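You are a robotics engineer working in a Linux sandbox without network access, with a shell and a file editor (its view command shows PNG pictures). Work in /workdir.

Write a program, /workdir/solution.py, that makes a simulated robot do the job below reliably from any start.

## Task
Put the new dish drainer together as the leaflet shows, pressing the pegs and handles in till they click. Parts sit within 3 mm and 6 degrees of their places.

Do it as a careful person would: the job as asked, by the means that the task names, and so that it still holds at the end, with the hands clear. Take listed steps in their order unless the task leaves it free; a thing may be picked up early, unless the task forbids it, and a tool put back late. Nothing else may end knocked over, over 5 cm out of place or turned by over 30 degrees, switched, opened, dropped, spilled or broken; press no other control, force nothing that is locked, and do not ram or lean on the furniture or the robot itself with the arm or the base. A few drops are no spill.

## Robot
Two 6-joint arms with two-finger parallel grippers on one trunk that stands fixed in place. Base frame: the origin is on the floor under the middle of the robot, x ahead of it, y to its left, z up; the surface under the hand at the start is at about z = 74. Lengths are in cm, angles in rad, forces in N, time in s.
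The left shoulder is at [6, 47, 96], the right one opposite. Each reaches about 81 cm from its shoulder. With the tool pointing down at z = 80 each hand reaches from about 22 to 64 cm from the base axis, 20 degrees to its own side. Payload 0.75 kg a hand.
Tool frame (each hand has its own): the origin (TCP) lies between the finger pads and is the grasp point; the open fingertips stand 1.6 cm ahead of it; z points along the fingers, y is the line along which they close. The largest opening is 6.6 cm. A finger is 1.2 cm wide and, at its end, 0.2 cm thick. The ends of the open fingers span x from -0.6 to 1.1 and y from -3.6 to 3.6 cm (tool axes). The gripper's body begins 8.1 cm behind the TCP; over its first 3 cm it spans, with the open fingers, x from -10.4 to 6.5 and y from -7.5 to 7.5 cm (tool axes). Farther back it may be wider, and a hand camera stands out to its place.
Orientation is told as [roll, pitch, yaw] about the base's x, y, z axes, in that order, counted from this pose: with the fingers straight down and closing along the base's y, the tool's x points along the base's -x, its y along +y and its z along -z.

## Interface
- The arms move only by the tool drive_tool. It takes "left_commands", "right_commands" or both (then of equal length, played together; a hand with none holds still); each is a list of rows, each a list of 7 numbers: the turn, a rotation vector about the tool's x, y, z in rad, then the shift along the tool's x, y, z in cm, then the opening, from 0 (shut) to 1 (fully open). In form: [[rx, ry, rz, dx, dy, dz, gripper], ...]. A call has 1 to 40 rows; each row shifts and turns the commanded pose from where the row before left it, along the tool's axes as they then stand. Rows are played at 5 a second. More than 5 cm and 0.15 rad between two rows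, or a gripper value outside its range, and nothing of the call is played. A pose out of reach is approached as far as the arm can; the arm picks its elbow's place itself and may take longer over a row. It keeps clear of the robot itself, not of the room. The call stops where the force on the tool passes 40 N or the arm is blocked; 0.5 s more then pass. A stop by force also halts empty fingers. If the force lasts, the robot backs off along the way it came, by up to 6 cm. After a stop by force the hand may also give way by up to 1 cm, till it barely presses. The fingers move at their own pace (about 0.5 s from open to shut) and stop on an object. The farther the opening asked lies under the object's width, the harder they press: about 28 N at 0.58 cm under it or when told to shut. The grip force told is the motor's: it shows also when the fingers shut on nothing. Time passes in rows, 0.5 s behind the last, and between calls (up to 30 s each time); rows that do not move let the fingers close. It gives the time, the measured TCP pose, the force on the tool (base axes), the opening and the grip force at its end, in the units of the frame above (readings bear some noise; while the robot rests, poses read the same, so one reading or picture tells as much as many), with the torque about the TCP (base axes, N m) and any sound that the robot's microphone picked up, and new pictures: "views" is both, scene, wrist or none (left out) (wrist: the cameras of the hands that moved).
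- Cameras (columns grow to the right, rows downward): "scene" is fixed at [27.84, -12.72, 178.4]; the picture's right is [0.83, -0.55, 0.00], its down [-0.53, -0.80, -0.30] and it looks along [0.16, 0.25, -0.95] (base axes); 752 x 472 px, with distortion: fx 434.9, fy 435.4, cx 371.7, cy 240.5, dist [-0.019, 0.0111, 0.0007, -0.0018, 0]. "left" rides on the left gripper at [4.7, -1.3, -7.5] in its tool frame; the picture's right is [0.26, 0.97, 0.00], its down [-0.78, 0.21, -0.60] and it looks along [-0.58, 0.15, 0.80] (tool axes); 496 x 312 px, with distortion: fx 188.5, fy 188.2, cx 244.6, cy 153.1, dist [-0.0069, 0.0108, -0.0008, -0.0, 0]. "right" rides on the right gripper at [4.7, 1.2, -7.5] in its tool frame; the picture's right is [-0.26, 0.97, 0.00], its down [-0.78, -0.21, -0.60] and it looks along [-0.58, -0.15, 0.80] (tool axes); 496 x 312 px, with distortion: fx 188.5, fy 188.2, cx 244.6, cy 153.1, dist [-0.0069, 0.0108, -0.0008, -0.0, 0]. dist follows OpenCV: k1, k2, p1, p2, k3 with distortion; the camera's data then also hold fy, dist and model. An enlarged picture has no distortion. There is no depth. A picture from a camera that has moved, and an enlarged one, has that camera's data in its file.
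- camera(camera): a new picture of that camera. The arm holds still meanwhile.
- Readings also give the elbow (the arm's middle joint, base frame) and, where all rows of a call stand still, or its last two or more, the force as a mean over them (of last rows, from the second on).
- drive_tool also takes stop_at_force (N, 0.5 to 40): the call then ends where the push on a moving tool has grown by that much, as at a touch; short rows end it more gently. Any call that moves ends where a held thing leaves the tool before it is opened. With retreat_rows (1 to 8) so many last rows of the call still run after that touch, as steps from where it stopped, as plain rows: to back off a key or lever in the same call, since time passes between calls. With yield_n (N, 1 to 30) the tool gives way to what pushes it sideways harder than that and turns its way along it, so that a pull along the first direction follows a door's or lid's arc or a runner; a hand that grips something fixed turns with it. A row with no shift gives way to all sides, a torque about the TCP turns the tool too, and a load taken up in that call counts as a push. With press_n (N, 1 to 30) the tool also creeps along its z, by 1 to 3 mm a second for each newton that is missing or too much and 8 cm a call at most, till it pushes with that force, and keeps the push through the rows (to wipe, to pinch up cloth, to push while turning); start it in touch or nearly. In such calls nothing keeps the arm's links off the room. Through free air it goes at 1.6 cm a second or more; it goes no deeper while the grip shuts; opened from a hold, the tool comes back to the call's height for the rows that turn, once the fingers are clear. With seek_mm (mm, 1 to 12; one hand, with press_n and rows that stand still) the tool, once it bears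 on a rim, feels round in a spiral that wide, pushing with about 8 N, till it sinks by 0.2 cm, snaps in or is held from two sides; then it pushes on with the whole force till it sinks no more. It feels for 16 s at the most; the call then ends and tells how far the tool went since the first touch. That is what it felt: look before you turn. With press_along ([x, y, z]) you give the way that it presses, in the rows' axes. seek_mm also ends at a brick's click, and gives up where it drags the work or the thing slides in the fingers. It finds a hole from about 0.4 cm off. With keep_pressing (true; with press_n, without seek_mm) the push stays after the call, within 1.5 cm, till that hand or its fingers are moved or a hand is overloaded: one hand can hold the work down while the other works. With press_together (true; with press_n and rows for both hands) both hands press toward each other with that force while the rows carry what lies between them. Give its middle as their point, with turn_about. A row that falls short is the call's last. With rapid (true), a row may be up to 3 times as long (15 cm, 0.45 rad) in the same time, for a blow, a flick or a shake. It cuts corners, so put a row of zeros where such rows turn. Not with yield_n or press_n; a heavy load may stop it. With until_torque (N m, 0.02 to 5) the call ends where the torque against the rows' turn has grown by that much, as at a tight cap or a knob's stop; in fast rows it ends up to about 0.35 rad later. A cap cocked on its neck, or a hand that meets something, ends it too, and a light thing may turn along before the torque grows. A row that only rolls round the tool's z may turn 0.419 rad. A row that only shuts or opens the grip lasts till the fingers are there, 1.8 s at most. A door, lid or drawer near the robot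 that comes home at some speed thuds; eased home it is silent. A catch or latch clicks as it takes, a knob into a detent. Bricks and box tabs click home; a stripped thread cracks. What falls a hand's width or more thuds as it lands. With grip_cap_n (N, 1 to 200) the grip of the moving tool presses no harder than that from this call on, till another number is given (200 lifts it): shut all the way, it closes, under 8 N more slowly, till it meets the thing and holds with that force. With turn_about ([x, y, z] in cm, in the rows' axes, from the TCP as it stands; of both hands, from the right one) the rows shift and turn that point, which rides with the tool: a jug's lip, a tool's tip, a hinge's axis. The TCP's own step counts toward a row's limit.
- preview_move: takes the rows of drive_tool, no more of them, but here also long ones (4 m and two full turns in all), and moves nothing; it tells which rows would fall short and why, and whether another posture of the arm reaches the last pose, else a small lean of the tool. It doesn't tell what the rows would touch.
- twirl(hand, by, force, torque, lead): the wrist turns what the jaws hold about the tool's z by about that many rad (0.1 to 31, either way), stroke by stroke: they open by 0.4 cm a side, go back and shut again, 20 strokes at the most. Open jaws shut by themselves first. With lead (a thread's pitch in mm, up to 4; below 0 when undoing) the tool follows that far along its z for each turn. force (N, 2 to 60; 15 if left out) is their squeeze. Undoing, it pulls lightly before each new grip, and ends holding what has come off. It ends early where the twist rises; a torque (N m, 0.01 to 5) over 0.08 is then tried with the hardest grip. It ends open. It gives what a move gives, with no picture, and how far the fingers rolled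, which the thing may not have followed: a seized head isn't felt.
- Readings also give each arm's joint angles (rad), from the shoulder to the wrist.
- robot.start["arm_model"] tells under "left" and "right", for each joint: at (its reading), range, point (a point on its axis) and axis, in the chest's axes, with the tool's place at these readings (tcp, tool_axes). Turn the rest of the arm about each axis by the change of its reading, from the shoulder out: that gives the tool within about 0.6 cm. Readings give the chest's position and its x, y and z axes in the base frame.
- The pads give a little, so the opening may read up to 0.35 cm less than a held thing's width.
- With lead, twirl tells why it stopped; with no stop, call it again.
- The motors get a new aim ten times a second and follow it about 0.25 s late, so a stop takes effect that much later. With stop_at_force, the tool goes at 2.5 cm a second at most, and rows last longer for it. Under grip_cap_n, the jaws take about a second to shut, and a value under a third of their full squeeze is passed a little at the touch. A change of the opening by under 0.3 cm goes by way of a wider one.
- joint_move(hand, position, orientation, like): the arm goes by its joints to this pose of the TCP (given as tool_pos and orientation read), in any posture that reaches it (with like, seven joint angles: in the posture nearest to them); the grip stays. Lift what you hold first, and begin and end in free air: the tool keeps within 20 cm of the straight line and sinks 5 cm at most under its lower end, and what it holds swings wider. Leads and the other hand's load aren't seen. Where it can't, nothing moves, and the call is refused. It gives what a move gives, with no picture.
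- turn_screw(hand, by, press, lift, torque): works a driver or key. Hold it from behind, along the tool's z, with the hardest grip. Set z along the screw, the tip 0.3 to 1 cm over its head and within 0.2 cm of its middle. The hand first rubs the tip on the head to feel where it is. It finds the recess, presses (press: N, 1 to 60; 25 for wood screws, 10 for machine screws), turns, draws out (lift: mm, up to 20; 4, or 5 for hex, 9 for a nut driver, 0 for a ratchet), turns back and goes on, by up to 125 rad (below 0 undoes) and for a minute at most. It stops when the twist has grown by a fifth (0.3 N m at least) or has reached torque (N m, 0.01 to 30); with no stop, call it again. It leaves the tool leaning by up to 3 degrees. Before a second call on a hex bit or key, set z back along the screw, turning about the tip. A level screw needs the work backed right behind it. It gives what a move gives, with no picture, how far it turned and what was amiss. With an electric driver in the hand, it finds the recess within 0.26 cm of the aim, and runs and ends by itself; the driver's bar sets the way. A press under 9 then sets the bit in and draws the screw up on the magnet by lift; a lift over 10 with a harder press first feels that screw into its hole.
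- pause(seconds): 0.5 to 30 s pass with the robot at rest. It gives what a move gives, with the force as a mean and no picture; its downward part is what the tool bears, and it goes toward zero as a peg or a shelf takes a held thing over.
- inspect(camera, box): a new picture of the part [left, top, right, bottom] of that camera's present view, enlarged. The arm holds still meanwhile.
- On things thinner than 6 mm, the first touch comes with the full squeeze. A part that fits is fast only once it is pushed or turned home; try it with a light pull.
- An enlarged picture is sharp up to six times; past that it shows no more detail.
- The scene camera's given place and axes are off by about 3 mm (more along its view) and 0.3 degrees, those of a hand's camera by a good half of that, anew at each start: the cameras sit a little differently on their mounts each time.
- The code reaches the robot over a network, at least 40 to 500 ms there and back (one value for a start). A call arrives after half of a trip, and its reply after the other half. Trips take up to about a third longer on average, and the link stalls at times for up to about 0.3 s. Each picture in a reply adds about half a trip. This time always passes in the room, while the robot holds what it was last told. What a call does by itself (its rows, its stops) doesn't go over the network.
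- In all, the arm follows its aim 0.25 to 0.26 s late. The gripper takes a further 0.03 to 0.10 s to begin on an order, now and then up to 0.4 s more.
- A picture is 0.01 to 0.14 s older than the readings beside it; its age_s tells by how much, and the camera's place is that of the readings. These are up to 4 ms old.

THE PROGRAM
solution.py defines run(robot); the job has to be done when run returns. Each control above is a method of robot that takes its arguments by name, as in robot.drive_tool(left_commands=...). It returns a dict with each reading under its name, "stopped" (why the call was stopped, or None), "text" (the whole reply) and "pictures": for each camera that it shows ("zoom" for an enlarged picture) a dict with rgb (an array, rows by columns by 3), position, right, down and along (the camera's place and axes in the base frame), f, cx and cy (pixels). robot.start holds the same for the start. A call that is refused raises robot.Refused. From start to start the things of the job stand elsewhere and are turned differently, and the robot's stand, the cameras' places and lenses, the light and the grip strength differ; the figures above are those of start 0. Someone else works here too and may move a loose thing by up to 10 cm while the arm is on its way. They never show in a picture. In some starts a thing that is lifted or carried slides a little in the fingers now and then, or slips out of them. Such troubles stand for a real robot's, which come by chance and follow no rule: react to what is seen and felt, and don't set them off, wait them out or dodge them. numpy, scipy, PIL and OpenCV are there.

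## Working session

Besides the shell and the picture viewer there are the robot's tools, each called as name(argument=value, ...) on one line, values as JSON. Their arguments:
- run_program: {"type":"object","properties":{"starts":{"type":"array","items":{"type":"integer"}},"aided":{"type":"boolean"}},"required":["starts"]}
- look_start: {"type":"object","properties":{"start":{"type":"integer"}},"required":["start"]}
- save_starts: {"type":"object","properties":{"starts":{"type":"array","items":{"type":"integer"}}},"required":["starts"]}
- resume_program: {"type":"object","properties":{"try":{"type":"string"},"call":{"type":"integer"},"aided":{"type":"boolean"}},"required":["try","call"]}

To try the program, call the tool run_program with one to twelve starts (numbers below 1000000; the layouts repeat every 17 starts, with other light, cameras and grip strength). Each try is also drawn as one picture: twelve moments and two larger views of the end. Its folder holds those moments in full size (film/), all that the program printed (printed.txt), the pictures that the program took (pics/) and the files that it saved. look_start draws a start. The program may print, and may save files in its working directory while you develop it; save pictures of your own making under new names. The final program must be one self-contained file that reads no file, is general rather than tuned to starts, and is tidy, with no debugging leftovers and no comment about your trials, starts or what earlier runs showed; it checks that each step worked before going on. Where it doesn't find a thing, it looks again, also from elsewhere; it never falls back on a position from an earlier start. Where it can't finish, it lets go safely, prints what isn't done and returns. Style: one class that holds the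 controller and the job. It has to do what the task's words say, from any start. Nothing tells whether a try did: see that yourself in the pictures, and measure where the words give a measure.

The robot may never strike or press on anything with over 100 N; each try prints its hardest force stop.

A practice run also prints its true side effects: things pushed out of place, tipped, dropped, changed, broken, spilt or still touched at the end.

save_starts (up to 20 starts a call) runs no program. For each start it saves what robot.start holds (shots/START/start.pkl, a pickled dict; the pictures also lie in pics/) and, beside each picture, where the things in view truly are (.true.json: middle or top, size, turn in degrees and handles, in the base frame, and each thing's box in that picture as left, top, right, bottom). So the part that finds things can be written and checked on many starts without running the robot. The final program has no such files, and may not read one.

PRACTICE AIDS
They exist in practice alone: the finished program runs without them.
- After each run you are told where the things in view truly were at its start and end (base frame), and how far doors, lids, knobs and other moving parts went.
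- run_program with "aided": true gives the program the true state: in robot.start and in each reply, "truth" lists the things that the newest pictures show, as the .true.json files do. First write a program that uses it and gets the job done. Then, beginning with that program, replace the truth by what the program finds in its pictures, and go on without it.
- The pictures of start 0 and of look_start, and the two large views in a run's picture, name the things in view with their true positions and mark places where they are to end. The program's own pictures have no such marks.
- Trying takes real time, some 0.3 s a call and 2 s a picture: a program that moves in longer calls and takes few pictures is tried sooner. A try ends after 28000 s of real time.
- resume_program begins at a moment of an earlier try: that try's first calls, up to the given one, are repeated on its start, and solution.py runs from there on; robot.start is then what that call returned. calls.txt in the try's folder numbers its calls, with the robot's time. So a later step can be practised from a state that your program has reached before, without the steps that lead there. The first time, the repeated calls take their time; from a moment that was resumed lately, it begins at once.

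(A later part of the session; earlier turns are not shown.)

```bash
cd /workdir; cat dev/a_geom.py dev/b_model.py dev/c_vision.py
```

```text
import math
from types import SimpleNamespace

import cv2
import numpy as np
from scipy.spatial.transform import Rotation

# ---------------------------------------------------------------- rigid motions

UP = np.array([0.0, 0.0, 1.0])
TOOL_DOWN = np.diag([-1.0, 1.0, -1.0, 1.0])


def pose(place=(0, 0, 0), turn=(0, 0, 0)):
    """4 x 4 pose from a place and a rotation vector."""
    T = np.eye(4)
    T[:3, :3] = cv2.Rodrigues(np.asarray(turn, float))[0]
    T[:3, 3] = place
    return T


def flat(x, y, z, yaw=0.0):
    return pose((x, y, z), (0, 0, yaw))


def inverse(T):
    out = np.eye(4)
    out[:3, :3] = T[:3, :3].T
    out[:3, 3] = -T[:3, :3].T @ T[:3, 3]
    return out


def carry(T, points):
    return np.asarray(points, float) @ T[:3, :3].T + T[:3, 3]


def turn_of(T):
    return Rotation.from_matrix(T[:3, :3]).as_rotvec()


def yaw_of(T):
    return math.atan2(T[1, 0], T[0, 0])


def tilt_of(T):
    return math.acos(min(1.0, max(-1.0, T[2, 2])))


def wrap(angle, period=2 * math.pi):
    return (angle + period / 2) % period - period / 2


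def unit(v):
    return v / np.maximum(np.linalg.norm(v, axis=-1, keepdims=True), 1e-9)


def moved(T, step):
    """T shifted by step[:3] and turned about its own origin by step[3:], in the outer axes."""
    out = pose(T[:3, 3] + step[:3], step[3:])
    out[:3, :3] = out[:3, :3] @ T[:3, :3]
    return out


def step_between(A, B):
    """The step with which moved() takes A to B."""
    return np.r_[B[:3, 3] - A[:3, 3], turn_of(B @ inverse(A))]


def lifted(T, height):
    return moved(T, np.array([0, 0, height, 0, 0, 0.0]))


# ---------------------------------------------------------------- shapes

# An edge is sought in one of these picture channels.
LIGHT, RED, TEAL, GLOW, PALE = range(5)
# Shades of faces, darkest first; only their order counts.
WALL, TOP, FLOOR, BRIM = 1, 2, 3, 4


def ring(hx, hy, radius, spacing):
    """Points and outward normals round a rounded rectangle of these half sizes."""
    points, normals = [], []
    for k in range(4):
        along, out = (hx, hy) if k % 2 else (hy, hx)
        n = np.array([math.cos(k * math.pi / 2), math.sin(k * math.pi / 2)])
        t = np.array([-n[1], n[0]])
        half = along - radius
        if half > 0.05:
            count = max(2, round(2 * half / spacing))
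            for s in (np.arange(count) + 0.5) / count * 2 - 1:
                points.append(out * n + s * half * t)
                normals.append(n)
        if radius > 0.05:
            count = max(4, round(radius * math.pi / 2 / spacing))
            for a in (np.arange(count) + 0.5) / count * math.pi / 2:
                m = math.cos(a) * n + math.sin(a) * t
                points.append((out - radius) * n + half * t + radius * m)
                normals.append(m)
    pad = np.zeros((len(points), 1))
    return np.hstack([points, pad]), np.hstack([normals, pad])


def swept(size, profile, at=(0, 0), outline=None, crease=LIGHT, spacing=0.4):
    """Edge samples of a cross-section swept round a rounded rectangle.

    profile: corners (inset, height, shade of the face that follows), from the outside inward.
    The first and the last one only give the direction of the faces beside them.
    A row of the result: point, tangent, two face normals, the two ways off the edge along these
    faces, their shades, convex or not, channel of the outline (-1: by shade), channel of the crease.
    """
    rows = []
    for before, (inset, z, shade), after in zip(profile, profile[1:], profile[2:]):
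        points, n = ring(size[0] - inset, size[1] - inset, max(size[2] - inset, 0), spacing)
        a = unit(np.array([inset - before[0], z - before[1]]))
        b = unit(np.array([after[0] - inset, after[1] - z]))
        tags = [before[2], shade, a[0] * b[1] < a[1] * b[0], -1 if outline is None else outline, crease]
        rows.append(np.hstack([points + [at[0], at[1], z], np.cross(UP, n),
                               a[1] * n + a[0] * UP, b[1] * n + b[0] * UP,
                               a[0] * n - a[1] * UP, b[1] * UP - b[0] * n, np.tile(tags, (len(n), 1))]))
    return np.vstack(rows)


def rod(path, radius, channel, spacing=0.25):
    """Samples along a round rod: centre, tangent, radius, channel of its outline."""
    path = np.asarray(path, float)
    run = np.r_[0, np.cumsum(np.linalg.norm(np.diff(path, axis=0), axis=1))]
    marks = np.linspace(0, run[-1], max(3, round(run[-1] / spacing)))
    centres = np.column_stack([np.interp(marks, run, path[:, k]) for k in range(3)])
    return np.hstack([centres, unit(np.gradient(centres, axis=0)), np.tile([radius, channel], (len(marks), 1))])


def block(hx, hy, radius, low, high):
    """Corners of a convex upright block."""
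    rim = ring(hx, hy, max(radius, 0.06), 50)[0]
    return np.vstack([rim + low * UP, rim + high * UP])


def walls(size, thick, high, at=(0, 0)):
    """The four walls round a rectangle as boxes (low corner, high corner)."""
    hx, hy = size[:2]
    spans = [(-hx, -hy, thick - hx, hy), (hx - thick, -hy, hx, hy), (-hx, -hy, hx, thick - hy), (-hx, hy - thick, hx, hy)]
    return [[x0 + at[0], y0 + at[1], 0, x1 + at[0], y1 + at[1], high] for x0, y0, x1, y1 in spans]


def shape(edges, rods=(), blocks=(), boxes=()):
    """edges and rods show in pictures, blocks and boxes hide what lies behind them, balls are kept clear of."""
    edges, rods = np.vstack(edges), np.vstack([np.zeros((0, 8)), *rods])
    high = edges[edges[:, 2] > 5, :3][::3]
    balls = np.vstack([rods[::2, [0, 1, 2, 6]], np.column_stack([high, np.zeros(len(high))])])
    return SimpleNamespace(edges=edges, rods=rods, blocks=list(blocks), boxes=np.reshape(boxes, (-1, 6)), balls=balls)


def dish_shape(size, high, sockets):
    """A shallow dish with a rim, and with bevelled sockets (place, half sizes) on its floor."""
    rim = [(0, 0, TOP), (0, high, BRIM), (RIM, high, TOP), (RIM, FLOOR_Z, FLOOR)]
    profile = [(-1, FLOOR_Z, FLOOR), (0, FLOOR_Z, WALL), (0, MOUTH_Z, TOP), (0.21, MOUTH_Z, TOP),
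               (0.38, MOUTH_Z - 0.17, WALL), (0.38, FLOOR_Z, FLOOR), (0.5, FLOOR_Z, FLOOR)]
    edges, boxes = [swept(size, rim, outline=LIGHT)], walls(size, RIM, high)
    for at, half in sockets:
        edges.append(swept(half, profile, at, spacing=0.2 if half[2] else 0.4))
        if not half[2]:
            boxes += walls(half, 0.38, MOUTH_Z - 0.17, at)
    return shape(edges, boxes=boxes)


def arch_shape(length, height, radius, spread, shoulder, channel):
    """A hoop or a handle: a bent rod on a bar. It runs along x; the origin is under the bar's middle."""
    start, corner = np.array([spread, 0, 1.42]), np.array([shoulder, 0, height - radius])
    a, b = corner + 0.8 * unit(start - corner), corner - [0.8, 0, 0]
    half = [start] + [(1 - s) ** 2 * a + 2 * s * (1 - s) * corner + s * s * b for s in np.linspace(0, 1, 7)]
    path = half + [p * [-1, 1, 1] for p in half[::-1]]
    size = (length / 2, 0.6, 0)
    bar = swept(size, [(0.4, 0, TOP), (0, 0, TOP), (0, 1.42, TOP), (0.4, 1.42, TOP)], outline=channel, spacing=0.25)
    return shape([bar], [rod(path, radius, channel)], [block(*size, 0, 1.42)])


def peg_shape():
    collar = swept((0.89,) * 3, [(0.4, 1.25, TOP), (0, 1.25, TOP), (0, 1.74, TOP), (0.21, 2.0, TOP)], outline=PALE, spacing=0.12)
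    cap = swept((0.68,) * 3, [(0, 5, TOP), (0, 9.15, TOP), (0.08, 9.32, TOP), (0.25, 9.4, TOP), (0.6, 9.4, TOP)], outline=PALE, spacing=0.15)
    return shape([collar, cap], [rod([(0, 0, 2.2), (0, 0, 8.9)], 0.68, PALE)],
                 [block(0.89, 0.89, 0.89, 1.25, 1.74), block(0.5, 0.5, 0.5, 0, 1.25)])


def cup_shape():
    profile = [(0.4, 0, WALL), (0.15, 0, WALL), (0, 0.15, WALL), (0, 9.47, TOP), (0.25, 9.47, WALL), (0.25, 5, WALL)]
    corners = [rod([(x, y, 0.3), (x, y, 9.3)], 0.6, RED) for x in (-2, 2) for y in (-2, 2)]
    return shape([swept((2.6, 2.6, 0.6), profile, outline=RED, crease=GLOW, spacing=0.25)], corners, [block(2.6, 2.6, 0.6, 0.1, 9.5)])


TABLE_Z, FLOOR_Z, MOUTH_Z, RIM = 74.0, 0.4, 1.6, 0.27
QUARTER = math.pi / 2

# Where the parts go, in the leaflet's order: kind, place on the base (x toward the cups) and turn.
SEATS = ([("tall", -11.8 + 2.9 * k, 4.2, QUARTER) for k in range(3)] + [("low", -11.8 + 2.9 * k, 4.2, QUARTER) for k in range(3, 6)]
         + [("cup", 9.5, y, 0) for y in (0.2, 7.2)] + [("handle", x, 0, QUARTER) for x in (-15.2, 15.2)]
         + [("peg", x, -7.2, 0) for x in (-10.8, -3.6, 3.6, 10.8)])
SOCKET = dict(tall=(1.0, 5.6, 0), low=(1.0, 5.6, 0), cup=(3.01, 3.01, 0), handle=(1.0, 4.4, 0), peg=(0.95, 0.95, 0.95))

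# Where the packing trays hold them.
HOLDERS = dict(hoop_tray=[("tall" if (x > 0) == (y != 0) else "low", x, y) for x in (-7, 7) for y in (-7, 0, 7)],
               peg_tray=[("handle", 6, y) for y in (-2, -8)] + [("peg", -10.5, y) for y in (-7.5, -2.5, 2.5, 7.5)])
HOLDER = dict(tall=(5.68, 1.06, 0), low=(5.68, 1.06, 0), handle=(4.47, 1.06, 0), peg=(0.94, 0.94, 0.94))

SHAPES = dict(base=dish_shape((17, 11.5, 1.65), 2.22, [((x, y), SOCKET[kind]) for kind, x, y, _ in SEATS]),
              tall=arch_shape(10.4, 9.3, 0.35, 4.56, 2.78, RED), low=arch_shape(10.4, 6.5, 0.35, 4.56, 2.78, TEAL),
              handle=arch_shape(8.0, 6.5, 0.5, 3.4, 3.03, PALE), peg=peg_shape(), cup=cup_shape(),
              **{tray: dish_shape((14.5, 11.5, 1.8), 1.3, [((x, y), HOLDER[kind]) for kind, x, y in held]) for tray, held in HOLDERS.items()})


# ---------------------------------------------------------------- pictures


def make_view(picture):
    """An undistorted picture with its camera's pose and the channels in which edges are sought."""
    T = np.eye(4)
    T[:3, :3] = Rotation.from_matrix(np.column_stack([picture[k] for k in ("right", "down", "along")])).as_matrix()
    T[:3, 3] = picture["position"]
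    rgb = picture["rgb"].astype(np.float32)
    r, g, b = cv2.split(rgb)
    channels = [np.log(0.4 * g + 0.6 * b + 30),
                1.5 * np.clip((r - g) / (r + g + 20), 0.1, 0.6),
                1.5 * np.clip((g - r) / (r + g + 20), 0.0, 0.5),
                np.log(r + 30),
                2 * np.log(b + 30) - np.log(r + 30)]
    return SimpleNamespace(T=T, f=picture["f"], centre=np.array([picture["cx"], picture["cy"]]), rgb=rgb,
                           channels=channels, slopes={}, fits=[], hidden=np.zeros(r.shape, np.uint8))


def slopes(view, blur):
    """Gradients (channel, row, column, 2) of the view at this blur, scaled to the height of a step."""
    if blur not in view.slopes:
        soft = [cv2.GaussianBlur(c, (0, 0), blur) for c in view.channels]
        gain = 2.5 * math.hypot(blur, 0.9) / 8
        view.slopes[blur] = np.stack([np.dstack([cv2.Sobel(c, -1, 1, 0), cv2.Sobel(c, -1, 0, 1)]) for c in soft]) * gain
    return view.slopes[blur]


def project(view, points):
    """Pixels and depths of points."""
    q = (np.asarray(points, float) - view.T[:3, 3]) @ view.T[:3, :3]
    depth = np.maximum(q[..., 2], 0.5)
    return view.centre + view.f * q[..., :2] / depth[..., None], depth


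def lookup(image, pixels, outside=0):
    """The image's values at the nearest pixels."""
    x, y = np.rint(np.clip(pixels, -1, 9999)).astype(int).T
    inside = (x >= 0) & (y >= 0) & (x < image.shape[1]) & (y < image.shape[0])
    return np.where(inside, image[np.where(inside, y, 0), np.where(inside, x, 0)], outside).T


def paint_hull(mask, pixels):
    corners = np.rint(np.clip(pixels, -8000, 8000) * 8).astype(np.int32)
    cv2.fillConvexPoly(mask, cv2.convexHull(corners), 1, shift=3)


def silhouette(view, kind, T):
    mask = np.zeros_like(view.hidden)
    form = SHAPES[kind]
    for corners in form.blocks:
        pixels, depth = project(view, carry(T, corners))
        if depth.min() > 1:
            paint_hull(mask, pixels)
    if len(form.rods):
        centres = carry(T, form.rods[:, :3])
        across = unit(np.cross(centres - view.T[:3, 3], view.T[:3, 1]))
        other = unit(np.cross(across, centres - view.T[:3, 3]))
        angles = np.arange(12)[:, None, None] * math.pi / 6
        pixels, depth = project(view, centres + form.rods[:, 6:7] * (np.cos(angles) * across + np.sin(angles) * other))
        for k in np.flatnonzero(depth.min(axis=0) > 1):
            paint_hull(mask, pixels[:, k])
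    return mask


def grown(mask, pixels):
    size = 2 * max(1, round(pixels)) + 1
    return cv2.dilate(mask, np.ones((size, size), np.uint8))


def edges_of(view, kind, T, hidden=None, above=-1.0):
    """The edges that a thing at T shows in the view: point, tangent, way to the brighter side (own axes), channel."""
    form = SHAPES[kind]
    eye = carry(inverse(T), view.T[:3, 3])
    e = form.edges
    sight = unit(eye - e[:, :3])
    first, second = (e[:, 6:9] * sight).sum(1) > 0.06, (e[:, 9:12] * sight).sum(1) > 0.06
    both, outline = first & second, (first != second) & (e[:, 20] > 0)
    contrast = np.where(both, e[:, 18] - e[:, 19], np.where(e[:, 21] >= 0, 1, np.where(first, e[:, 18], e[:, 19]) - FLOOR))
    side = np.where(first[:, None], e[:, 12:15], e[:, 15:18]) * np.sign(contrast)[:, None]
    channel = np.where(both, e[:, 22], np.maximum(e[:, 21], LIGHT))
    rows = [np.column_stack([e[:, :6], side, channel, outline])[(both | outline) & (contrast != 0)]]
    r = form.rods
    sight = unit(eye - r[:, :3])
    across = np.cross(r[:, 3:6], sight)
    seen = np.linalg.norm(across, axis=1) > 0.12
    for sign in (-1, 1):
        out = sign * unit(across)
        rows.append(np.column_stack([r[:, :3] + r[:, 6:7] * out, r[:, 3:6], -out, r[:, 7], np.ones(len(r))])[seen])
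    rows = np.vstack(rows)
    pixels, normals, depth = edge_pixels(view, rows, T)
    covered = view.hidden if hidden is None else view.hidden | hidden
    keep = (lookup(covered, pixels + 3 * normals, 1) == 0) & (lookup(covered, pixels - 3 * normals, 1) == 0)
    keep &= (depth > 2) & (rows[:, 2] > above)
    if form.blocks:
        keep &= (rows[:, 10] == 0) | (lookup(silhouette(view, kind, T), pixels - 2.5 * normals) == 0)
    rows = rows[keep]
    if len(form.boxes):
        ray = eye - rows[:, None, :3]
        ray[np.abs(ray) < 1e-6] = 1e-6
        a, b = (form.boxes[:, :3] + 0.04 - rows[:, None, :3]) / ray, (form.boxes[:, 3:] - 0.04 - rows[:, None, :3]) / ray
        enter, leave = np.minimum(a, b).max(2), np.maximum(a, b).min(2)
        rows = rows[~((enter < leave) & (enter > 0)).any(1)]
    return rows


def edge_pixels(view, rows, T):
    """Pixels of the edges, their normals in the picture (toward the brighter side) and their depths."""
    points = carry(T, rows[:, :3])
    pixels, depth = project(view, points)
    along = project(view, points + 0.02 * rows[:, 3:6] @ T[:3, :3].T)[0] - pixels
    side = project(view, points + 0.02 * rows[:, 6:9] @ T[:3, :3].T)[0] - pixels
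    normals = unit(along[:, ::-1] * [1, -1])
    return pixels, normals * np.where((normals * side).sum(1) < 0, -1, 1)[:, None], depth


def match_edges(view, rows, T, reach):
    """For each edge: its pixel, its normal, the way along that to the best edge in the picture, and that one's weight."""
    pixels, normals, _ = edge_pixels(view, rows, T)
    blur = 2.0 if reach > 7 else 1.0
    ways = np.arange(-math.ceil(reach) - 1, math.ceil(reach) + 2)
    probes = (pixels[:, None] + ways[None, :, None] * normals[:, None]).astype(np.float32)
    found = np.zeros(probes.shape, np.float32)
    for channel in np.unique(rows[:, 9]).astype(int):
        mine = rows[:, 9] == channel
        found[mine] = cv2.remap(slopes(view, blur)[channel], probes[mine], None, cv2.INTER_LINEAR)
    rise = (found * normals[:, None]).sum(2)
    straight = rise > 0.88 * np.linalg.norm(found, axis=2)
    left, mid, right = rise[:, :-2], rise[:, 1:-1], rise[:, 2:]
    worth = np.clip((mid - 0.03) / 0.12, 0, 1) * straight[:, 1:-1] * (mid >= left) * (mid > right)
    best = np.argmax(worth * np.sqrt(np.clip(mid, 0, 0.6)) * np.exp(-(ways[1:-1] / reach) ** 2), axis=1)
    k = np.arange(len(rows)), best
    fine = 0.5 * (left[k] - right[k]) / np.minimum(left[k] - 2 * mid[k] + right[k], -1e-6)
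    return pixels, normals, ways[1:-1][best] + np.clip(fine, -0.5, 0.5), worth[k]


def edge_rates(view, rows, T, normals, pivot):
    """How far each edge moves along its normal for a shift, and a turn about the pivot (outer axes)."""
    points = carry(T, rows[:, :3])
    pixels, depth = project(view, points)
    slant = ((pixels - view.centre) * normals).sum(1) / view.f
    rate = np.column_stack([normals, -slant]) @ view.T[:3, :3].T * (view.f / depth)[:, None]
    return np.hstack([rate, np.cross(points - pivot, rate)])


def refine(view, rows, T, prior, spread, reaches):
    """Moves T till its edges lie on the picture's. prior: the expected pose's frame (T's own at that pose, pivot) and spread."""
    expected, frame = prior
    axes = np.kron(np.eye(2), frame[:3, :3])
    stiffness = axes @ np.diag(1 / np.square(spread)) @ axes.T
    offset = inverse(expected) @ frame
    for reach in reaches:
        _, normals, way, weight = match_edges(view, rows, T, reach)
        here = T @ offset
        rates, gone = edge_rates(view, rows, T, normals, here[:3, 3]), step_between(frame, here)
        step, scale = np.zeros(6), max(0.7, reach / 4)
        for soft in (2.0, 1.4, 1.0, 1.0):
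            w = weight / (1 + ((way - rates @ step) / (soft * scale)) ** 2) ** 2 / (2.5 * scale) ** 2
            step = np.linalg.solve(rates.T * w @ rates + stiffness, rates.T * w @ way - stiffness @ gone)
        T = moved(here, step) @ inverse(offset)
    return T


def agreement(view, rows, T):
    """The share of the edges that the picture shows in their places."""
    if len(rows) < 12:
        return 0.0
    _, _, way, weight = match_edges(view, rows, T, 2.5)
    return float(np.mean(np.sqrt(weight) * np.exp(-(way / 1.5) ** 2)))


def hide_fingers(view, tool, opening):
    """Marks the pixels of a hand's view that its own fingers cover."""
    wedge = [(x, y, z) for z, xs, ys in ((1.65, (-0.4, 0.9), (0, 0.3)), (-4.4, (-2.6, 2.7), (0, 2.2))) for x in xs for y in ys]
    root = [(x, y, z) for z, xs in ((-4.0, (-3.0, 2.5)), (-5.0, (-3.0, 2.9)), (-6.6, (-3.0, 2.3))) for x in xs for y in (0, 4.4)]
    for side in (-1, 1):
        for corners in (wedge, root):
            paint_hull(view.hidden, project(view, carry(tool, (np.array(corners) + [0, opening / 2, 0]) * [1, side, 1]))[0])
    view.hidden = grown(view.hidden, 2)


def grid(*axes):
    return np.stack(np.meshgrid(*axes, indexing="ij"), -1).reshape(-1, len(axes))


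def span(reach, step):
    count = math.floor(reach / step + 0.5)
    return np.arange(-count, count + 1) * step


def likely_steps(view, rows, T, pivot, steps, slack, count):
    """Those few of the steps (shift, turn about the pivot) that best lay the edges within slack pixels of the picture's."""
    rows = rows[np.random.default_rng(0).permutation(len(rows))[:260]]
    _, normals, _ = edge_pixels(view, rows, T)
    sectors = np.rint(np.arctan2(normals[:, 1], normals[:, 0]) * 8 / math.pi).astype(int) % 16
    kinds, index = np.unique(rows[:, 9].astype(int) * 16 + sectors, return_inverse=True)
    maps = []
    for kind in kinds:
        slope = slopes(view, 1.3)[kind // 16]
        rise = slope @ np.float32([math.cos(kind * math.pi / 8), math.sin(kind * math.pi / 8)])
        fit = np.clip((rise - 0.04) / 0.2, 0, 1) * (rise > 0.92 * cv2.magnitude(slope[..., 0].copy(), slope[..., 1].copy()))
        fit = cv2.GaussianBlur(cv2.dilate(fit, np.ones((2 * slack - 1,) * 2, np.uint8)), (0, 0), slack / 2)
        fit -= 0.7 * cv2.blur(fit, (10 * slack + 1,) * 2)
        maps.append(cv2.copyMakeBorder(np.where(view.hidden > 0, np.float32(0), fit), 1, 1, 1, 1, cv2.BORDER_CONSTANT, value=0))
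    maps, arms, scores = np.array(maps), (carry(T, rows[:, :3]) - pivot).astype(np.float32), []
    for chunk in np.array_split(steps, len(steps) // 1500 + 1):
        turns = (view.T[:3, :3].T @ Rotation.from_rotvec(chunk[:, 3:]).as_matrix()).astype(np.float32)
        q = turns @ arms.T + ((pivot + chunk[:, :3] - view.T[:3, 3]) @ view.T[:3, :3]).astype(np.float32)[:, :, None]
        scale = view.f / np.maximum(q[:, 2], 0.5)
        x = np.clip(q[:, 0] * scale + view.centre[0] + 1.5, 0, maps.shape[2] - 1).astype(np.int32)
        y = np.clip(q[:, 1] * scale + view.centre[1] + 1.5, 0, maps.shape[1] - 1).astype(np.int32)
        scores.append(maps[index, y, x].mean(1))
    scores, best = np.concatenate(scores), []
    middle = arms[:: max(1, len(arms) // 6)]
    places = steps[:, None, :3] + np.cross(steps[:, None, 3:], middle)
    apart = 4 * slack * np.linalg.norm(middle.mean(0) + pivot - view.T[:3, 3]) / view.f
    for _ in range(count):
        k = int(np.argmax(scores))
        best.append(steps[k])
        scores[np.linalg.norm(places - places[k], axis=2).max(1) < apart] = -9
    return best


def about(pivot, step):
    """The motion that turns about the pivot and shifts, as a pose."""
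    return pose(pivot + step[:3], step[3:]) @ pose(-pivot)


def scene_edges(view, things, others=()):
    """The edges of several things (kind, pose, height above which it shows) in the base frame, as far as nothing hides them."""
    eye, rows = view.T[:3, 3], []
    covers = [(np.linalg.norm(T[:3, 3] - eye), silhouette(view, kind, T)) for kind, T, _ in [*things, *others]]
    for k, (kind, T, above) in enumerate(things):
        hidden = np.zeros_like(view.hidden)
        for j, (far, cover) in enumerate(covers):
            if j != k and (far < covers[k][0] or not SHAPES[kind].blocks):
                hidden |= cover
        mine = edges_of(view, kind, T, hidden, above)
        mine[:, :9] = (mine[:, :9].reshape(-1, 3) @ T[:3, :3].T).reshape(-1, 9)
        mine[:, :3] += T[:3, 3]
        rows.append(mine)
    return np.vstack(rows)


def register(view, things, others, frame, spread, steps=None, slack=4):
    """The motion that lays the things on the view, and how well. It is a small one in the frame, or near one of the steps."""
    still, pivot = np.eye(4), frame[:3, 3]
    rows = scene_edges(view, things, others)
    if len(rows) < 12:
        return still, 0.0
    tries = [still]
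    if steps is not None:
        tries += [about(pivot, step) for step in likely_steps(view, rows, still, pivot, steps, slack, 4)]
    tries = [refine(view, rows, E, (still, frame), spread, (10, 7, 5, 3)) for E in tries]
    E = max(tries, key=lambda E: agreement(view, rows, E))
    camera, view.T = view.T, inverse(E) @ view.T
    rows = scene_edges(view, things, others)
    view.T = camera
    E = refine(view, rows, E, (still, frame), spread, (4, 3, 2, 2))
    view.fits.append((rows, E))
    return E, agreement(view, rows, E)
```

```bash
cd /workdir; cat dev/d_arm.py dev/f_job.py
```

```text
# ---------------------------------------------------------------- the arms

SHOULDER = dict(left=np.array([6.0, 47.0, 96.0]), right=np.array([6.0, -47.0, 96.0]))
UPPER_ARM, FOREARM, HAND = 30.6, 30.0, 20.0
FULL_OPENING = 6.6
STIFFNESS = np.array([90, 240, 230, 25, 80, 10])  # N m per rad


def joints_of(hand, T):
    """Joint angles that give the tool this pose, with the elbow up; the arm is stretched where it is too far."""
    x, y, z = T[:3, 3] - HAND * T[:3, 2] - SHOULDER[hand]
    far = math.hypot(x, y, z)
    bend = math.acos(min(0.985, (far ** 2 - UPPER_ARM ** 2 - FOREARM ** 2) / (2 * UPPER_ARM * FOREARM)))
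    waist = math.atan2(y, x)
    lift = math.atan2(math.hypot(x, y), z) - math.atan2(FOREARM * math.sin(bend), UPPER_ARM + FOREARM * math.cos(bend))
    R = (flat(0, 0, 0, waist) @ pose(turn=(0, lift + bend, 0)))[:3, :3].T @ T[:3, :3]
    return np.array([waist, lift, bend, math.atan2(R[1, 2], R[0, 2]), math.acos(min(1.0, R[2, 2])), math.atan2(R[2, 1], -R[2, 0])])


def pose_of(hand, q):
    """The tool's pose at these joint angles."""
    return (flat(*SHOULDER[hand], q[0]) @ pose(turn=(0, q[1], 0)) @ pose((0, 0, UPPER_ARM), (0, q[2], 0))
            @ flat(0, 0, FOREARM, q[3]) @ pose(turn=(0, q[4], 0)) @ flat(0, 0, HAND, q[5]))


def joint_rates(hand, q):
    """The tool's step (rows) for a turn of each joint (columns)."""
    T = pose_of(hand, q)
    return np.column_stack([step_between(T, pose_of(hand, q + nudge)) for nudge in np.eye(6) * 1e-5]) / 1e-5


def play(q):
    """How far each joint's aim must lead before the joint follows, in rad. The shoulder's grows with its load."""
    out = UPPER_ARM * math.sin(q[1]) + FOREARM * math.sin(q[1] + q[2])
    return np.array([0.003, 0.00026 * max(out, 25), 0.006, 0.004, 0.0035, 0.0035])


def tool_pose(place, orientation):
    T = pose(place)
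    T[:3, :3] = Rotation.from_euler("xyz", orientation).as_matrix()
    return T @ TOOL_DOWN


def bearing(hand, T):
    x, y, _ = T[:3, 3] - SHOULDER[hand]
    return math.atan2(y, x)


def line(hand, A, B, pace):
    """Poses from A (left out) straight to B, turning the way that the wrist can."""
    ends = []
    for T in (A, B):
        angles = Rotation.from_matrix((T @ TOOL_DOWN)[:3, :3]).as_euler("xyz")
        angles[2] = bearing(hand, T) + wrap(angles[2] - bearing(hand, T))
        ends.append(np.r_[T[:3, 3], angles])
    way = ends[1] - ends[0]
    count = max(1, math.ceil(np.linalg.norm(way[:3]) / pace), math.ceil(np.linalg.norm(way[3:]) / (0.03 * pace)))
    return [tool_pose(*np.split(ends[0] + way * k / count, 2)) for k in range(1, count + 1)]


def rows_through(aims, openings):
    """The rows of drive_tool that lead from the first aim through the others."""
    rows = []
    for A, B, opening in zip(aims, aims[1:], openings):
        step = inverse(A) @ B
        count = max(1, math.ceil(np.linalg.norm(step[:3, 3]) / 4.9), math.ceil(np.linalg.norm(turn_of(step)) / 0.145))
        turn, shift = turn_of(step) / count, step[:3, 3] / count
        for k in range(count):
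            rows.append([*turn.tolist(), *(shift @ pose(turn=k * turn)[:3, :3]).tolist(), min(1.0, max(0.0, opening / FULL_OPENING))])
    return rows


def clearance(tool, opening, balls):
    """The gap between the hand and the nearest of these balls (centre, radius)."""
    if not len(balls):
        return 9.0
    x, y, z = ((balls[:, :3] - tool[:3, 3]) @ tool[:3, :3]).T
    out, back, wide = np.abs(y) - opening / 2, 1.6 - z, np.abs(x - 0.25)
    pieces = [(-back, -out, 0.93 * (out - 0.2 - 0.39 * back), 0.95 * (wide - 0.6 - 0.34 * back), wide - 2.7, out - 4.4),
              (z + 4.1, wide - 2.7, -out, out - 4.4),
              (z + 6.5, wide - 3.0, np.abs(y) - 7.5),
              (z + 6.4, np.abs(x - 4.7) - 2.0, np.abs(y) - 3.4),
              (z + 8.1, x - 6.5, -10.4 - x, np.abs(y) - 7.5)]
    return float(min((np.max(piece, axis=0) - balls[:, 3]).min() for piece in pieces))


# ---------------------------------------------------------------- grasps

# Per kind: height of the grip on the part, its width there, the opening to come with and the one to let go with.
GRIP = dict(tall=(8.95, 0.7, 2.8, 1.3), low=(6.15, 0.7, 2.8, 1.2), handle=(6.0, 1.0, 3.0, 1.5), peg=(7.6, 1.36, 3.4, 2.4), cup=(7.8, 5.2, 6.6, 6.0))
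CARRY_Z = TABLE_Z + 11.3
WRIST_BOX = [90, 0, 406, 199]


def grasp(kind, turn, lean, roll):
    """The tool's pose in the frame of the part. It leans with its camera's side down, and grips toward that side then."""
    shift = 0.0 if kind == "peg" else -2.4 * lean
    return (flat(0, 0, GRIP[kind][0], turn) @ pose((shift, 0, 0), (roll, 0, 0)) @ pose(turn=(0, -lean, 0))
            @ TOOL_DOWN @ pose((-0.25, 0, -0.7)))


def strain(hand, T):
    """Below 1 where the arm reaches this pose with room to spare."""
    q = joints_of(hand, T)
    far = np.linalg.norm(T[:3, 3] - HAND * T[:3, 2] - SHOULDER[hand])
    return max((far - 54) / 5, (abs(q[5]) - 2.3) / 0.5, (abs(q[3]) - 0.9) / 0.5, (0.8 - q[4]) / 0.4, (q[4] - 1.85) / 0.25, 0)


class Trouble(Exception):
    """A step did not work out."""


class DrainerJob:
    def __init__(self, robot):
        self.robot, self.state = robot, robot.start
        self.arms = {}
        for hand in SHOULDER:
            read = self.read(hand)
            self.arms[hand] = SimpleNamespace(aim=read, opening=FULL_OPENING, sag=np.zeros(6), skew=np.zeros(6), skews={},
                                              mount=inverse(read) @ make_view(robot.start["pictures"][hand]).T)
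        self.dishes, self.parts = {}, []

    # ------------------------------------------------------------ moving

    def read(self, hand):
        return tool_pose(self.state[hand + "_tool_pos"], self.state[hand + "_orientation"])

    def skewed(self, hand, T, sign=1):
        """From a pose as the motors read it to the true one, or back."""
        turn = flat(0, 0, 0, bearing(hand, T))[:3, :3]
        return moved(T, sign * (self.arms[hand].skew.reshape(2, 3) @ turn.T).ravel())

    def tool(self, hand):
        return self.skewed(hand, self.read(hand))

    def drive(self, hand, aims, **options):
        """Plays the aims; False if the arm was stopped on the way."""
        arm = self.arms[hand]
        rows = rows_through([arm.aim, *aims], [arm.opening] * len(aims))
        for first in range(0, len(rows), 40):
            self.state = self.robot.drive_tool(**{hand + "_commands": rows[first:first + 40]}, views="none", **options)
            if self.state["stopped"]:
                arm.aim, arm.sag = self.read(hand), np.zeros(6)
                return False
        arm.aim = aims[-1]
        return True

    def track(self, hand, targets, pace):
        """Aims that take the tool on straight lines through true poses, leading each joint by its play, and the last joint angles."""
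        arm = self.arms[hand]
        corners = [self.read(hand)] + [self.skewed(hand, T, -1) for T in targets]
        q, side, aims = joints_of(hand, corners[0]), np.zeros(6), []
        for A, B in zip(corners, corners[1:]):
            for T in line(hand, A, B, pace):
                goal = joints_of(hand, T)
                turning = np.abs(goal - q) > 0.0008
                side, q = np.where(turning, np.sign(goal - q), side), np.where(turning, goal, q)
                aims.append(pose_of(hand, goal - arm.sag + play(goal) * side))
        return aims, goal

    def go(self, hand, *targets, opening=None, pace=3.5, **options):
        arm = self.arms[hand]
        arm.opening = arm.opening if opening is None else opening
        aims, goal = self.track(hand, targets, pace)
        return self.drive(hand, aims + aims[-1:] * 2 + [pose_of(hand, goal - arm.sag)], **options)

    def settle(self, hand, target, point=(0, 0, 0), within=0.08):
        """Brings this point of the tool right over its place. Each joint comes from the side that a way down would take."""
        arm = self.arms[hand]
        for gain in (0.9, 0.5, 0.4, 0.3):
            aims, goal = self.track(hand, [target], 2.0)
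            lead = play(goal) * np.where(joints_of(hand, lifted(pose_of(hand, goal), -1)) - goal > -0.0008, 1, -1)
            back, forth, middle = (pose_of(hand, goal - arm.sag + share * lead) for share in (-1.1, 1, 0))
            if not self.drive(hand, aims[:-1] + [back] * 3 + [forth] * 3 + [middle]):
                return False
            arm.sag += gain * (joints_of(hand, self.read(hand)) - goal)
            miss = carry(self.tool(hand), point) - carry(target, point)
            self.note("settle", miss, step_between(target, self.tool(hand))[3:])
            if math.hypot(*miss[:2]) < within and abs(miss[2]) < 2.5 * within:
                return True
        return False

    def push(self, hand, force, rows=5):
        """Builds up this force (N, base axes) where the tool stands."""
        arm = self.arms[hand]
        q = joints_of(hand, self.read(hand))
        torque = joint_rates(hand, q)[:3].T @ force / 100
        lead = play(q) * np.clip(torque / 0.3, -1, 1)
        aims = [pose_of(hand, q - arm.sag + lead + min(1, k / rows) * torque / STIFFNESS) for k in range(1, rows + 3)]
        return self.drive(hand, aims)

    def set_opening(self, hand, opening):
        self.arms[hand].opening = opening
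        self.drive(hand, [self.arms[hand].aim] * 3)
        return self.state[hand + "_opening"]

    def park(self, hand):
        side = math.copysign(1, SHOULDER[hand][1])
        self.go(hand, tool_pose((25, side * 25, 106), (0, 0, -side * 0.7)), tool_pose((12, side * 20, 106), (0, 0, -side * 1.2)))

    # ------------------------------------------------------------ seeing

    def place_of(self, part):
        return self.dishes[part.host] @ part.at if part.host else part.at

    def wrist_view(self, hand):
        view = make_view(self.robot.inspect(camera=hand, box=WRIST_BOX)["pictures"]["zoom"])
        view.read = view.T @ inverse(self.arms[hand].mount)
        view.tool = self.skewed(hand, view.read)
        view.T = view.tool @ self.arms[hand].mount
        hide_fingers(view, view.tool, self.state[hand + "_opening"])
        return view

    def group(self, host):
        return [(host, self.dishes[host], -1)] + [(p.kind, self.place_of(p), 1.15) for p in self.parts if p.host == host]

    def locate_hand(self, hand, view, things, wide):
        """Finds how the hand truly stands from where its camera sees these things."""
        steps = grid([0], [0], [0], span(0.14, 0.014), span(0.14, 0.014), span(0.12, 0.03)) if wide else None
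        E, score = register(view, things, (), pose(view.T[:3, 3]), [1.5, 1.5, 1.0, 0.06, 0.06, 0.06], steps)
        if score > 0.4:
            view.tool, view.T = inverse(E) @ view.tool, inverse(E) @ view.T
            turn = flat(0, 0, 0, bearing(hand, view.read))[:3, :3]
            self.arms[hand].skew = (step_between(view.read, view.tool).reshape(2, 3) @ turn).ravel()
        self.note("hand", things[0][0], score, self.arms[hand].skew, view=view)
        return score > 0.4

    def locate_held(self, hand, view, part):
        """Finds how the part lies in the fingers, and hides it from later searches."""
        T = view.tool @ part.at
        E, score = register(view, [(part.kind, T, -1)], (), view.tool @ pose((0.25, 0, 0.7)), [0.4, 0.15, 0.3, 0.05, 0.05, 0.02])
        self.note("held", score, step_between(part.at, inverse(view.tool) @ E @ T))
        if score > 0.3:
            part.at = inverse(view.tool) @ E @ T
        view.hidden |= grown(silhouette(view, part.kind, view.tool @ part.at), 3)
        return score > 0.3

    # ------------------------------------------------------------ handling

    def balls(self, but=None):
        rows = [np.column_stack([carry(self.place_of(p), SHAPES[p.kind].balls[:, :3]), SHAPES[p.kind].balls[:, 3]])
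                for p in self.parts if p is not but and p.host not in SHOULDER]
        return np.vstack(rows)

    def choose(self, hand, part, seat):
        """The best grasp for this part and seat: its cost, the grasp, and the part's pose on the base."""
        kind, source, balls = part.kind, self.place_of(part), self.balls(part)
        count = dict(peg=12, cup=4).get(kind, 2)
        turns = np.arange(count) * 2 * math.pi / count
        options = []
        for lean in (0, 0.2, 0.38, 0.52):
            for roll in (0, -0.12, 0.12) if count == 2 else (0,):
                def cost(T, opening):
                    high = self.skewed(hand, lifted(T, CARRY_Z - TABLE_Z - FLOOR_Z), -1)
                    return strain(hand, high) ** 4 + (max(0, 1.2 - clearance(T, opening, balls)) / 0.9) ** 2
                picks = [(cost(source @ grasp(kind, t, lean, roll), GRIP[kind][2]), t) for t in turns]
                puts = [(cost(self.dishes["base"] @ seat @ grasp(kind, t, lean, roll), GRIP[kind][3]), t) for t in turns]
                (a, pick), (b, put) = min(picks), min(puts)
                options.append((a + b + lean + abs(roll), (pick, lean, roll), put - pick))
        total, numbers, turn = min(options)
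        self.note("choose", kind, total, numbers, turn)
        return total, grasp(kind, *numbers), seat @ flat(0, 0, 0, turn)

    def pick(self, hand, part, G):
        kind = part.kind
        T = self.place_of(part) @ G
        above = lifted(T, CARRY_Z + 1.6 - T[2, 3])
        here = self.tool(hand)
        self.go(hand, lifted(here, max(0, above[2, 3] - here[2, 3])), above, opening=GRIP[kind][2])
        for wide in (True, False):
            view = self.wrist_view(hand)
            things = self.group(part.host) if part.host else [(kind, part.at, -1)]
            if not self.locate_hand(hand, view, things, wide):
                raise Trouble("not seen")
            P = self.place_of(part)
            E, score = register(view, [(kind, P, 1.15)], (), P, [0.1, 0.1, 0.02, 0.02, 0.02, 0.02])
            self.note("part", score, step_between(P, E @ P))
            T = E @ P @ G
            if wide:
                self.settle(hand, lifted(T, 2.2 if kind != "cup" else 3.5), within=0.15)
        self.settle(hand, T, within=0.1)
        width = self.set_opening(hand, 0)
        self.note("grip", width, self.state[hand + "_grip_force"])
        part.host, part.at = hand, inverse(self.tool(hand)) @ E @ P
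        T = self.tool(hand)
        self.go(hand, lifted(T, 2.0), pace=0.8)
        self.go(hand, lifted(T, CARRY_Z - TABLE_Z - FLOOR_Z))
        view = self.wrist_view(hand)
        self.locate_held(hand, view, part)
        self.note("lifted", self.state[hand + "_opening"], view=view)

    def insert(self, hand, part, seat):
        def target(height):
            return lifted(self.dishes["base"] @ seat, height) @ inverse(part.at)
        self.go(hand, target(CARRY_Z - TABLE_Z - FLOOR_Z))
        for height in (2.6, 1.6, None):
            view = self.wrist_view(hand)
            self.locate_held(hand, view, part)
            if not self.locate_hand(hand, view, self.group("base"), height == 2.6):
                raise Trouble("base not seen")
            self.note("off", step_between(self.dishes["base"] @ seat, view.tool @ part.at), self.truth(part, seat))
            if height:
                self.settle(hand, target(height), part.at[:3, 3], 0.15 if height > 2 else 0.06)
        for height in (0.9, 0.5, 0.0):
            self.go(hand, target(height), pace=0.4)
            self.note("down", step_between(self.dishes["base"] @ seat, self.tool(hand) @ part.at), self.state[hand + "_force"], self.truth(part, seat))
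        for force in dict(peg=(5, 10, 15, 20, 25, 30), handle=(5, 10, 15, 20, 25, 30)).get(part.kind, (4, 8)):
            self.push(hand, -force * UP)
            self.note("push", force, step_between(self.dishes["base"] @ seat, self.tool(hand) @ part.at), self.state[hand + "_force"], self.truth(part, seat))
        self.push(hand, 0 * UP, 1)
        view = self.wrist_view(hand)
        self.locate_held(hand, view, part)
        self.locate_hand(hand, view, self.group("base"), False)
        self.note("seated", step_between(self.dishes["base"] @ seat, view.tool @ part.at))

    def release(self, hand, part, seat):
        self.set_opening(hand, GRIP[part.kind][3])
        part.host, part.at = "base", seat
        self.note("opened", self.truth(part, seat))
        T = self.tool(hand)
        self.go(hand, lifted(T, 2.0), pace=1.0)
        self.go(hand, lifted(T, CARRY_Z + 1.6 - T[2, 3]))
        self.note("left", self.truth(part, seat))
```

```bash
cd /workdir; cat dev/g_dev.py dev/x2.py dev/mk.sh dev/build.py dev/vs.py dev/util.py
```

```text
import pickle
np.set_printoptions(precision=2, suppress=True, linewidth=200)
LOG = open("log.txt", "w"); VIEWS = []
def _note(self, *a, view=None):
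    def f(x):
        if isinstance(x, np.ndarray) and x.shape == (6,): return "[%.2f %.2f %.2f | %.1f %.1f %.1f]" % (*x[:3], *np.degrees(x[3:]))
        if isinstance(x, float): return "%.2f" % x
        if isinstance(x, tuple): return "(" + " ".join(map(f, x)) + ")"
        return str(x)
    tag = ""
    if view is not None:
        tag = "#%d" % len(VIEWS); VIEWS.append(1)
        raw = view.rgb.astype(np.uint8)[:, :, ::-1]
        im = cv2.resize(raw, None, fx=2, fy=2, interpolation=cv2.INTER_CUBIC)
        for px, n, way, w in view.drawn:
            for p, nn, aa, b in zip(px, n, way, w):
                q = (p + 0.5) * 2 - 0.5; t = nn[::-1] * [1, -1] * 1.2
                cv2.line(im, tuple(np.rint((q - t) * 8).astype(int)), tuple(np.rint((q + t) * 8).astype(int)), (0, 255, 0) if b > 0.2 and abs(aa) < 1.2 else (255, 0, 255), 1, cv2.LINE_AA, 3)
        cv2.putText(im, tag + " " + str(a[0]), (5, im.shape[0] - 8), 0, 0.8, (0, 255, 255), 2)
        cv2.imwrite("v%03d.jpg" % (len(VIEWS) - 1), im)
    print("%.0f" % self.state["time"], *map(f, a), tag, file=LOG, flush=True)
DrainerJob.note = _note
_mv = make_view
def make_view(p):
    v = _mv(p); v.drawn = []; return v
_reg = register
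def register(view, *a, **k):
    n = len(view.fits); out = _reg(view, *a, **k)
    for rows, E in view.fits[n:]:
        if len(rows): view.drawn.append(match_edges(view, rows, E, 2.5))
    return out
KIND = {'drainer base': 'base', 'tall plate hoop': 'tall', 'low plate hoop': 'low', 'cutlery cup': 'cup', 'tumbler peg': 'peg', 'drainer handle': 'handle'}
def true_things(truth):
    return [(KIND[t['name']], flat(*t['centre'][:2], t['foot_top_z'][0], np.radians(t['yaw'] + (90 if KIND[t['name']] in ('tall', 'low', 'handle') else 0)))) for t in truth if t['name'] in KIND]
def true_survey(job):
    W = true_things(job.robot.camera(camera='scene')['truth'])
    job.dishes['base'] = [T for k, T in W if k == 'base'][0]
    H = [T for k, T in W if k in ('tall', 'low')]; P = [T for k, T in W if k == 'peg']; G = [T for k, T in W if k == 'handle']
    job.dishes['hoop_tray'] = flat(*np.mean([T[:2, 3] for T in H], 0), 74, wrap(yaw_of(H[0]), np.pi))
    job.dishes['peg_tray'] = flat(*np.mean([T[:2, 3] for T in P], 0), 74, wrap(yaw_of(G[0]), np.pi)) @ pose((10.5, 0, 0))
    job.parts = [SimpleNamespace(kind=k, host=t, at=flat(x, y, FLOOR_Z)) for t in HOLDERS for k, x, y in HOLDERS[t]]
    job.parts += [SimpleNamespace(kind='cup', host=None, at=T) for k, T in W if k == 'cup']
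def _truth(self, part, seat):
    tr = self.state.get('truth')
    if not tr: return ''
    S = self.dishes['base'] @ seat; out = ''
    b = [t for t in tr if t['name'] == 'drainer base']
    if b:
        self._tb = flat(*b[0]['centre'][:2], 74, np.radians(b[0]['yaw']))
    S = getattr(self, '_tb', self.dishes['base']) @ seat
    c = [t for t in tr if KIND.get(t['name']) == part.kind]
    if c:
        t = min(c, key=lambda t: np.linalg.norm(np.array(t['centre'][:2]) - S[:2, 3]))
        out = 'TRUE d %s z %.1f yaw %.0f tilt %s' % (np.array(t['centre'][:2]) - S[:2, 3], t['centre'][2] - t['size'][2] / 2 - 74.4, np.degrees(wrap(np.radians(t['yaw']) - yaw_of(S), np.pi / 2)), t['tilt'])
    if b: out += ' base %s %s' % (b[0]['centre'][:2], b[0]['yaw'])
    extra = [l for l in self.state['text'].split('\n') if any(w in l.lower() for w in ('click', 'sound', 'thud', 'heard'))]
    return out + ' ' + ' '.join(extra)
DrainerJob.truth = _truth
def shot(job, P, half, name):
    c = make_view(job.robot.start['pictures']['scene']); (u, v), d = project(c, P); a = half * c.f / d
    r = job.robot.inspect(camera='scene', box=[max(0, int(u - a * 1.59)), max(0, int(v - a)), min(752, int(u + a * 1.59)), min(472, int(v + a))])
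    cv2.imwrite(name + '.jpg', r['pictures']['zoom']['rgb'][:, :, ::-1])
def do(job, hand, i, side=False):
    kind,x,y,t=SEATS[i]; seat=flat(x,y,FLOOR_Z,t)
    opts=[(job.choose(hand,p,seat),p) for p in job.parts if p.kind==kind and p.host!='base']
    (c,G,seat),part=min(opts,key=lambda o:o[0][0])
    if c>4: job.note('skip',i,c); return
    job.pick(hand,part,G)
    if side:
        s=1 if hand=='left' else -1
        T=job.tool(hand); H=tool_pose((36,8*s,103),(0,0,-0.5*s)); job.go(hand,H@inverse(part.at)@inverse(TOOL_DOWN)@inverse(flat(0,0,0,0))@np.eye(4) if False else lifted(T,6))
        shot(job,(job.tool(hand)@part.at)[:3,3]+[0,0,3],7,'side%d'%i)
    job.insert(hand,part,seat); job.release(hand,part,seat)
def run(robot):
    job=DrainerJob(robot)
    for h in SHOULDER: job.park(h)
    true_survey(job)
    for i in (0,1,2,3): do(job,'left',i,i==0)
    job.park('left')
    for i in (6,8,11,12): do(job,'right',i,True)
    job.park('right')
    shot(job,job.dishes['base'][:3,3],16,'end')
cd /workdir; python dev/build.py a_geom.py b_model.py c_vision.py d_arm.py $(ls dev | grep '^e_.*py$') f_job.py g_dev.py $1 && python -c "import ast;ast.parse(open('solution.py').read())"; date
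import sys,os
HERE=os.path.dirname(os.path.abspath(__file__))
open('/workdir/solution.py','w').write(''.join(open(os.path.join(HERE,n)).read() for n in sys.argv[1:]))
from sheet import *
d=sys.argv[1]; cols=int(sys.argv[2]); sc=float(sys.argv[3])
ims=[cv2.resize(cv2.imread(f'{d}/v{int(a):03d}.jpg'),None,fx=sc,fy=sc,interpolation=cv2.INTER_AREA) for a in sys.argv[4:]]
cv2.imwrite('/workdir/a.png',sheet(ims,cols))
import os,sys,pickle,json,glob
HERE=os.path.dirname(os.path.abspath(__file__))
def load(*names):
    ns={}
    for n in names:
        p=os.path.join(HERE,n); exec(compile(open(p).read(),p,'exec'),ns)
    return ns
import numpy as np, cv2
np.set_printoptions(precision=3,suppress=True,linewidth=200)
def readpic(png):
    p=json.load(open(png[:-4]+'.json')); p={k:(np.array(v) if isinstance(v,list) else v) for k,v in p.items()}
    p['rgb']=cv2.imread(png)[:,:,::-1].copy(); return p
def draw(S,view,items,scale=2,gamma=0.8):
    im=cv2.resize((255*(view.rgb/255.)**gamma).astype(np.uint8)[:,:,::-1],None,fx=scale,fy=scale,interpolation=cv2.INTER_CUBIC).copy()
    for rows,T in items:
        if not len(rows): continue
        px,n,way,w=S['match_edges'](view,rows,T,2.5)
        for p,nn,a,b in zip(px,n,way,w):
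            q=(p+0.5)*scale-0.5; t=nn[::-1]*[1,-1]*1.5
            col=(0,255,0) if b>0.2 and abs(a)<1.2 else (255,0,255)
            cv2.line(im,tuple(np.rint((q-t)*8).astype(int)),tuple(np.rint((q+t)*8).astype(int)),col,1,cv2.LINE_AA,3)
    return im
```

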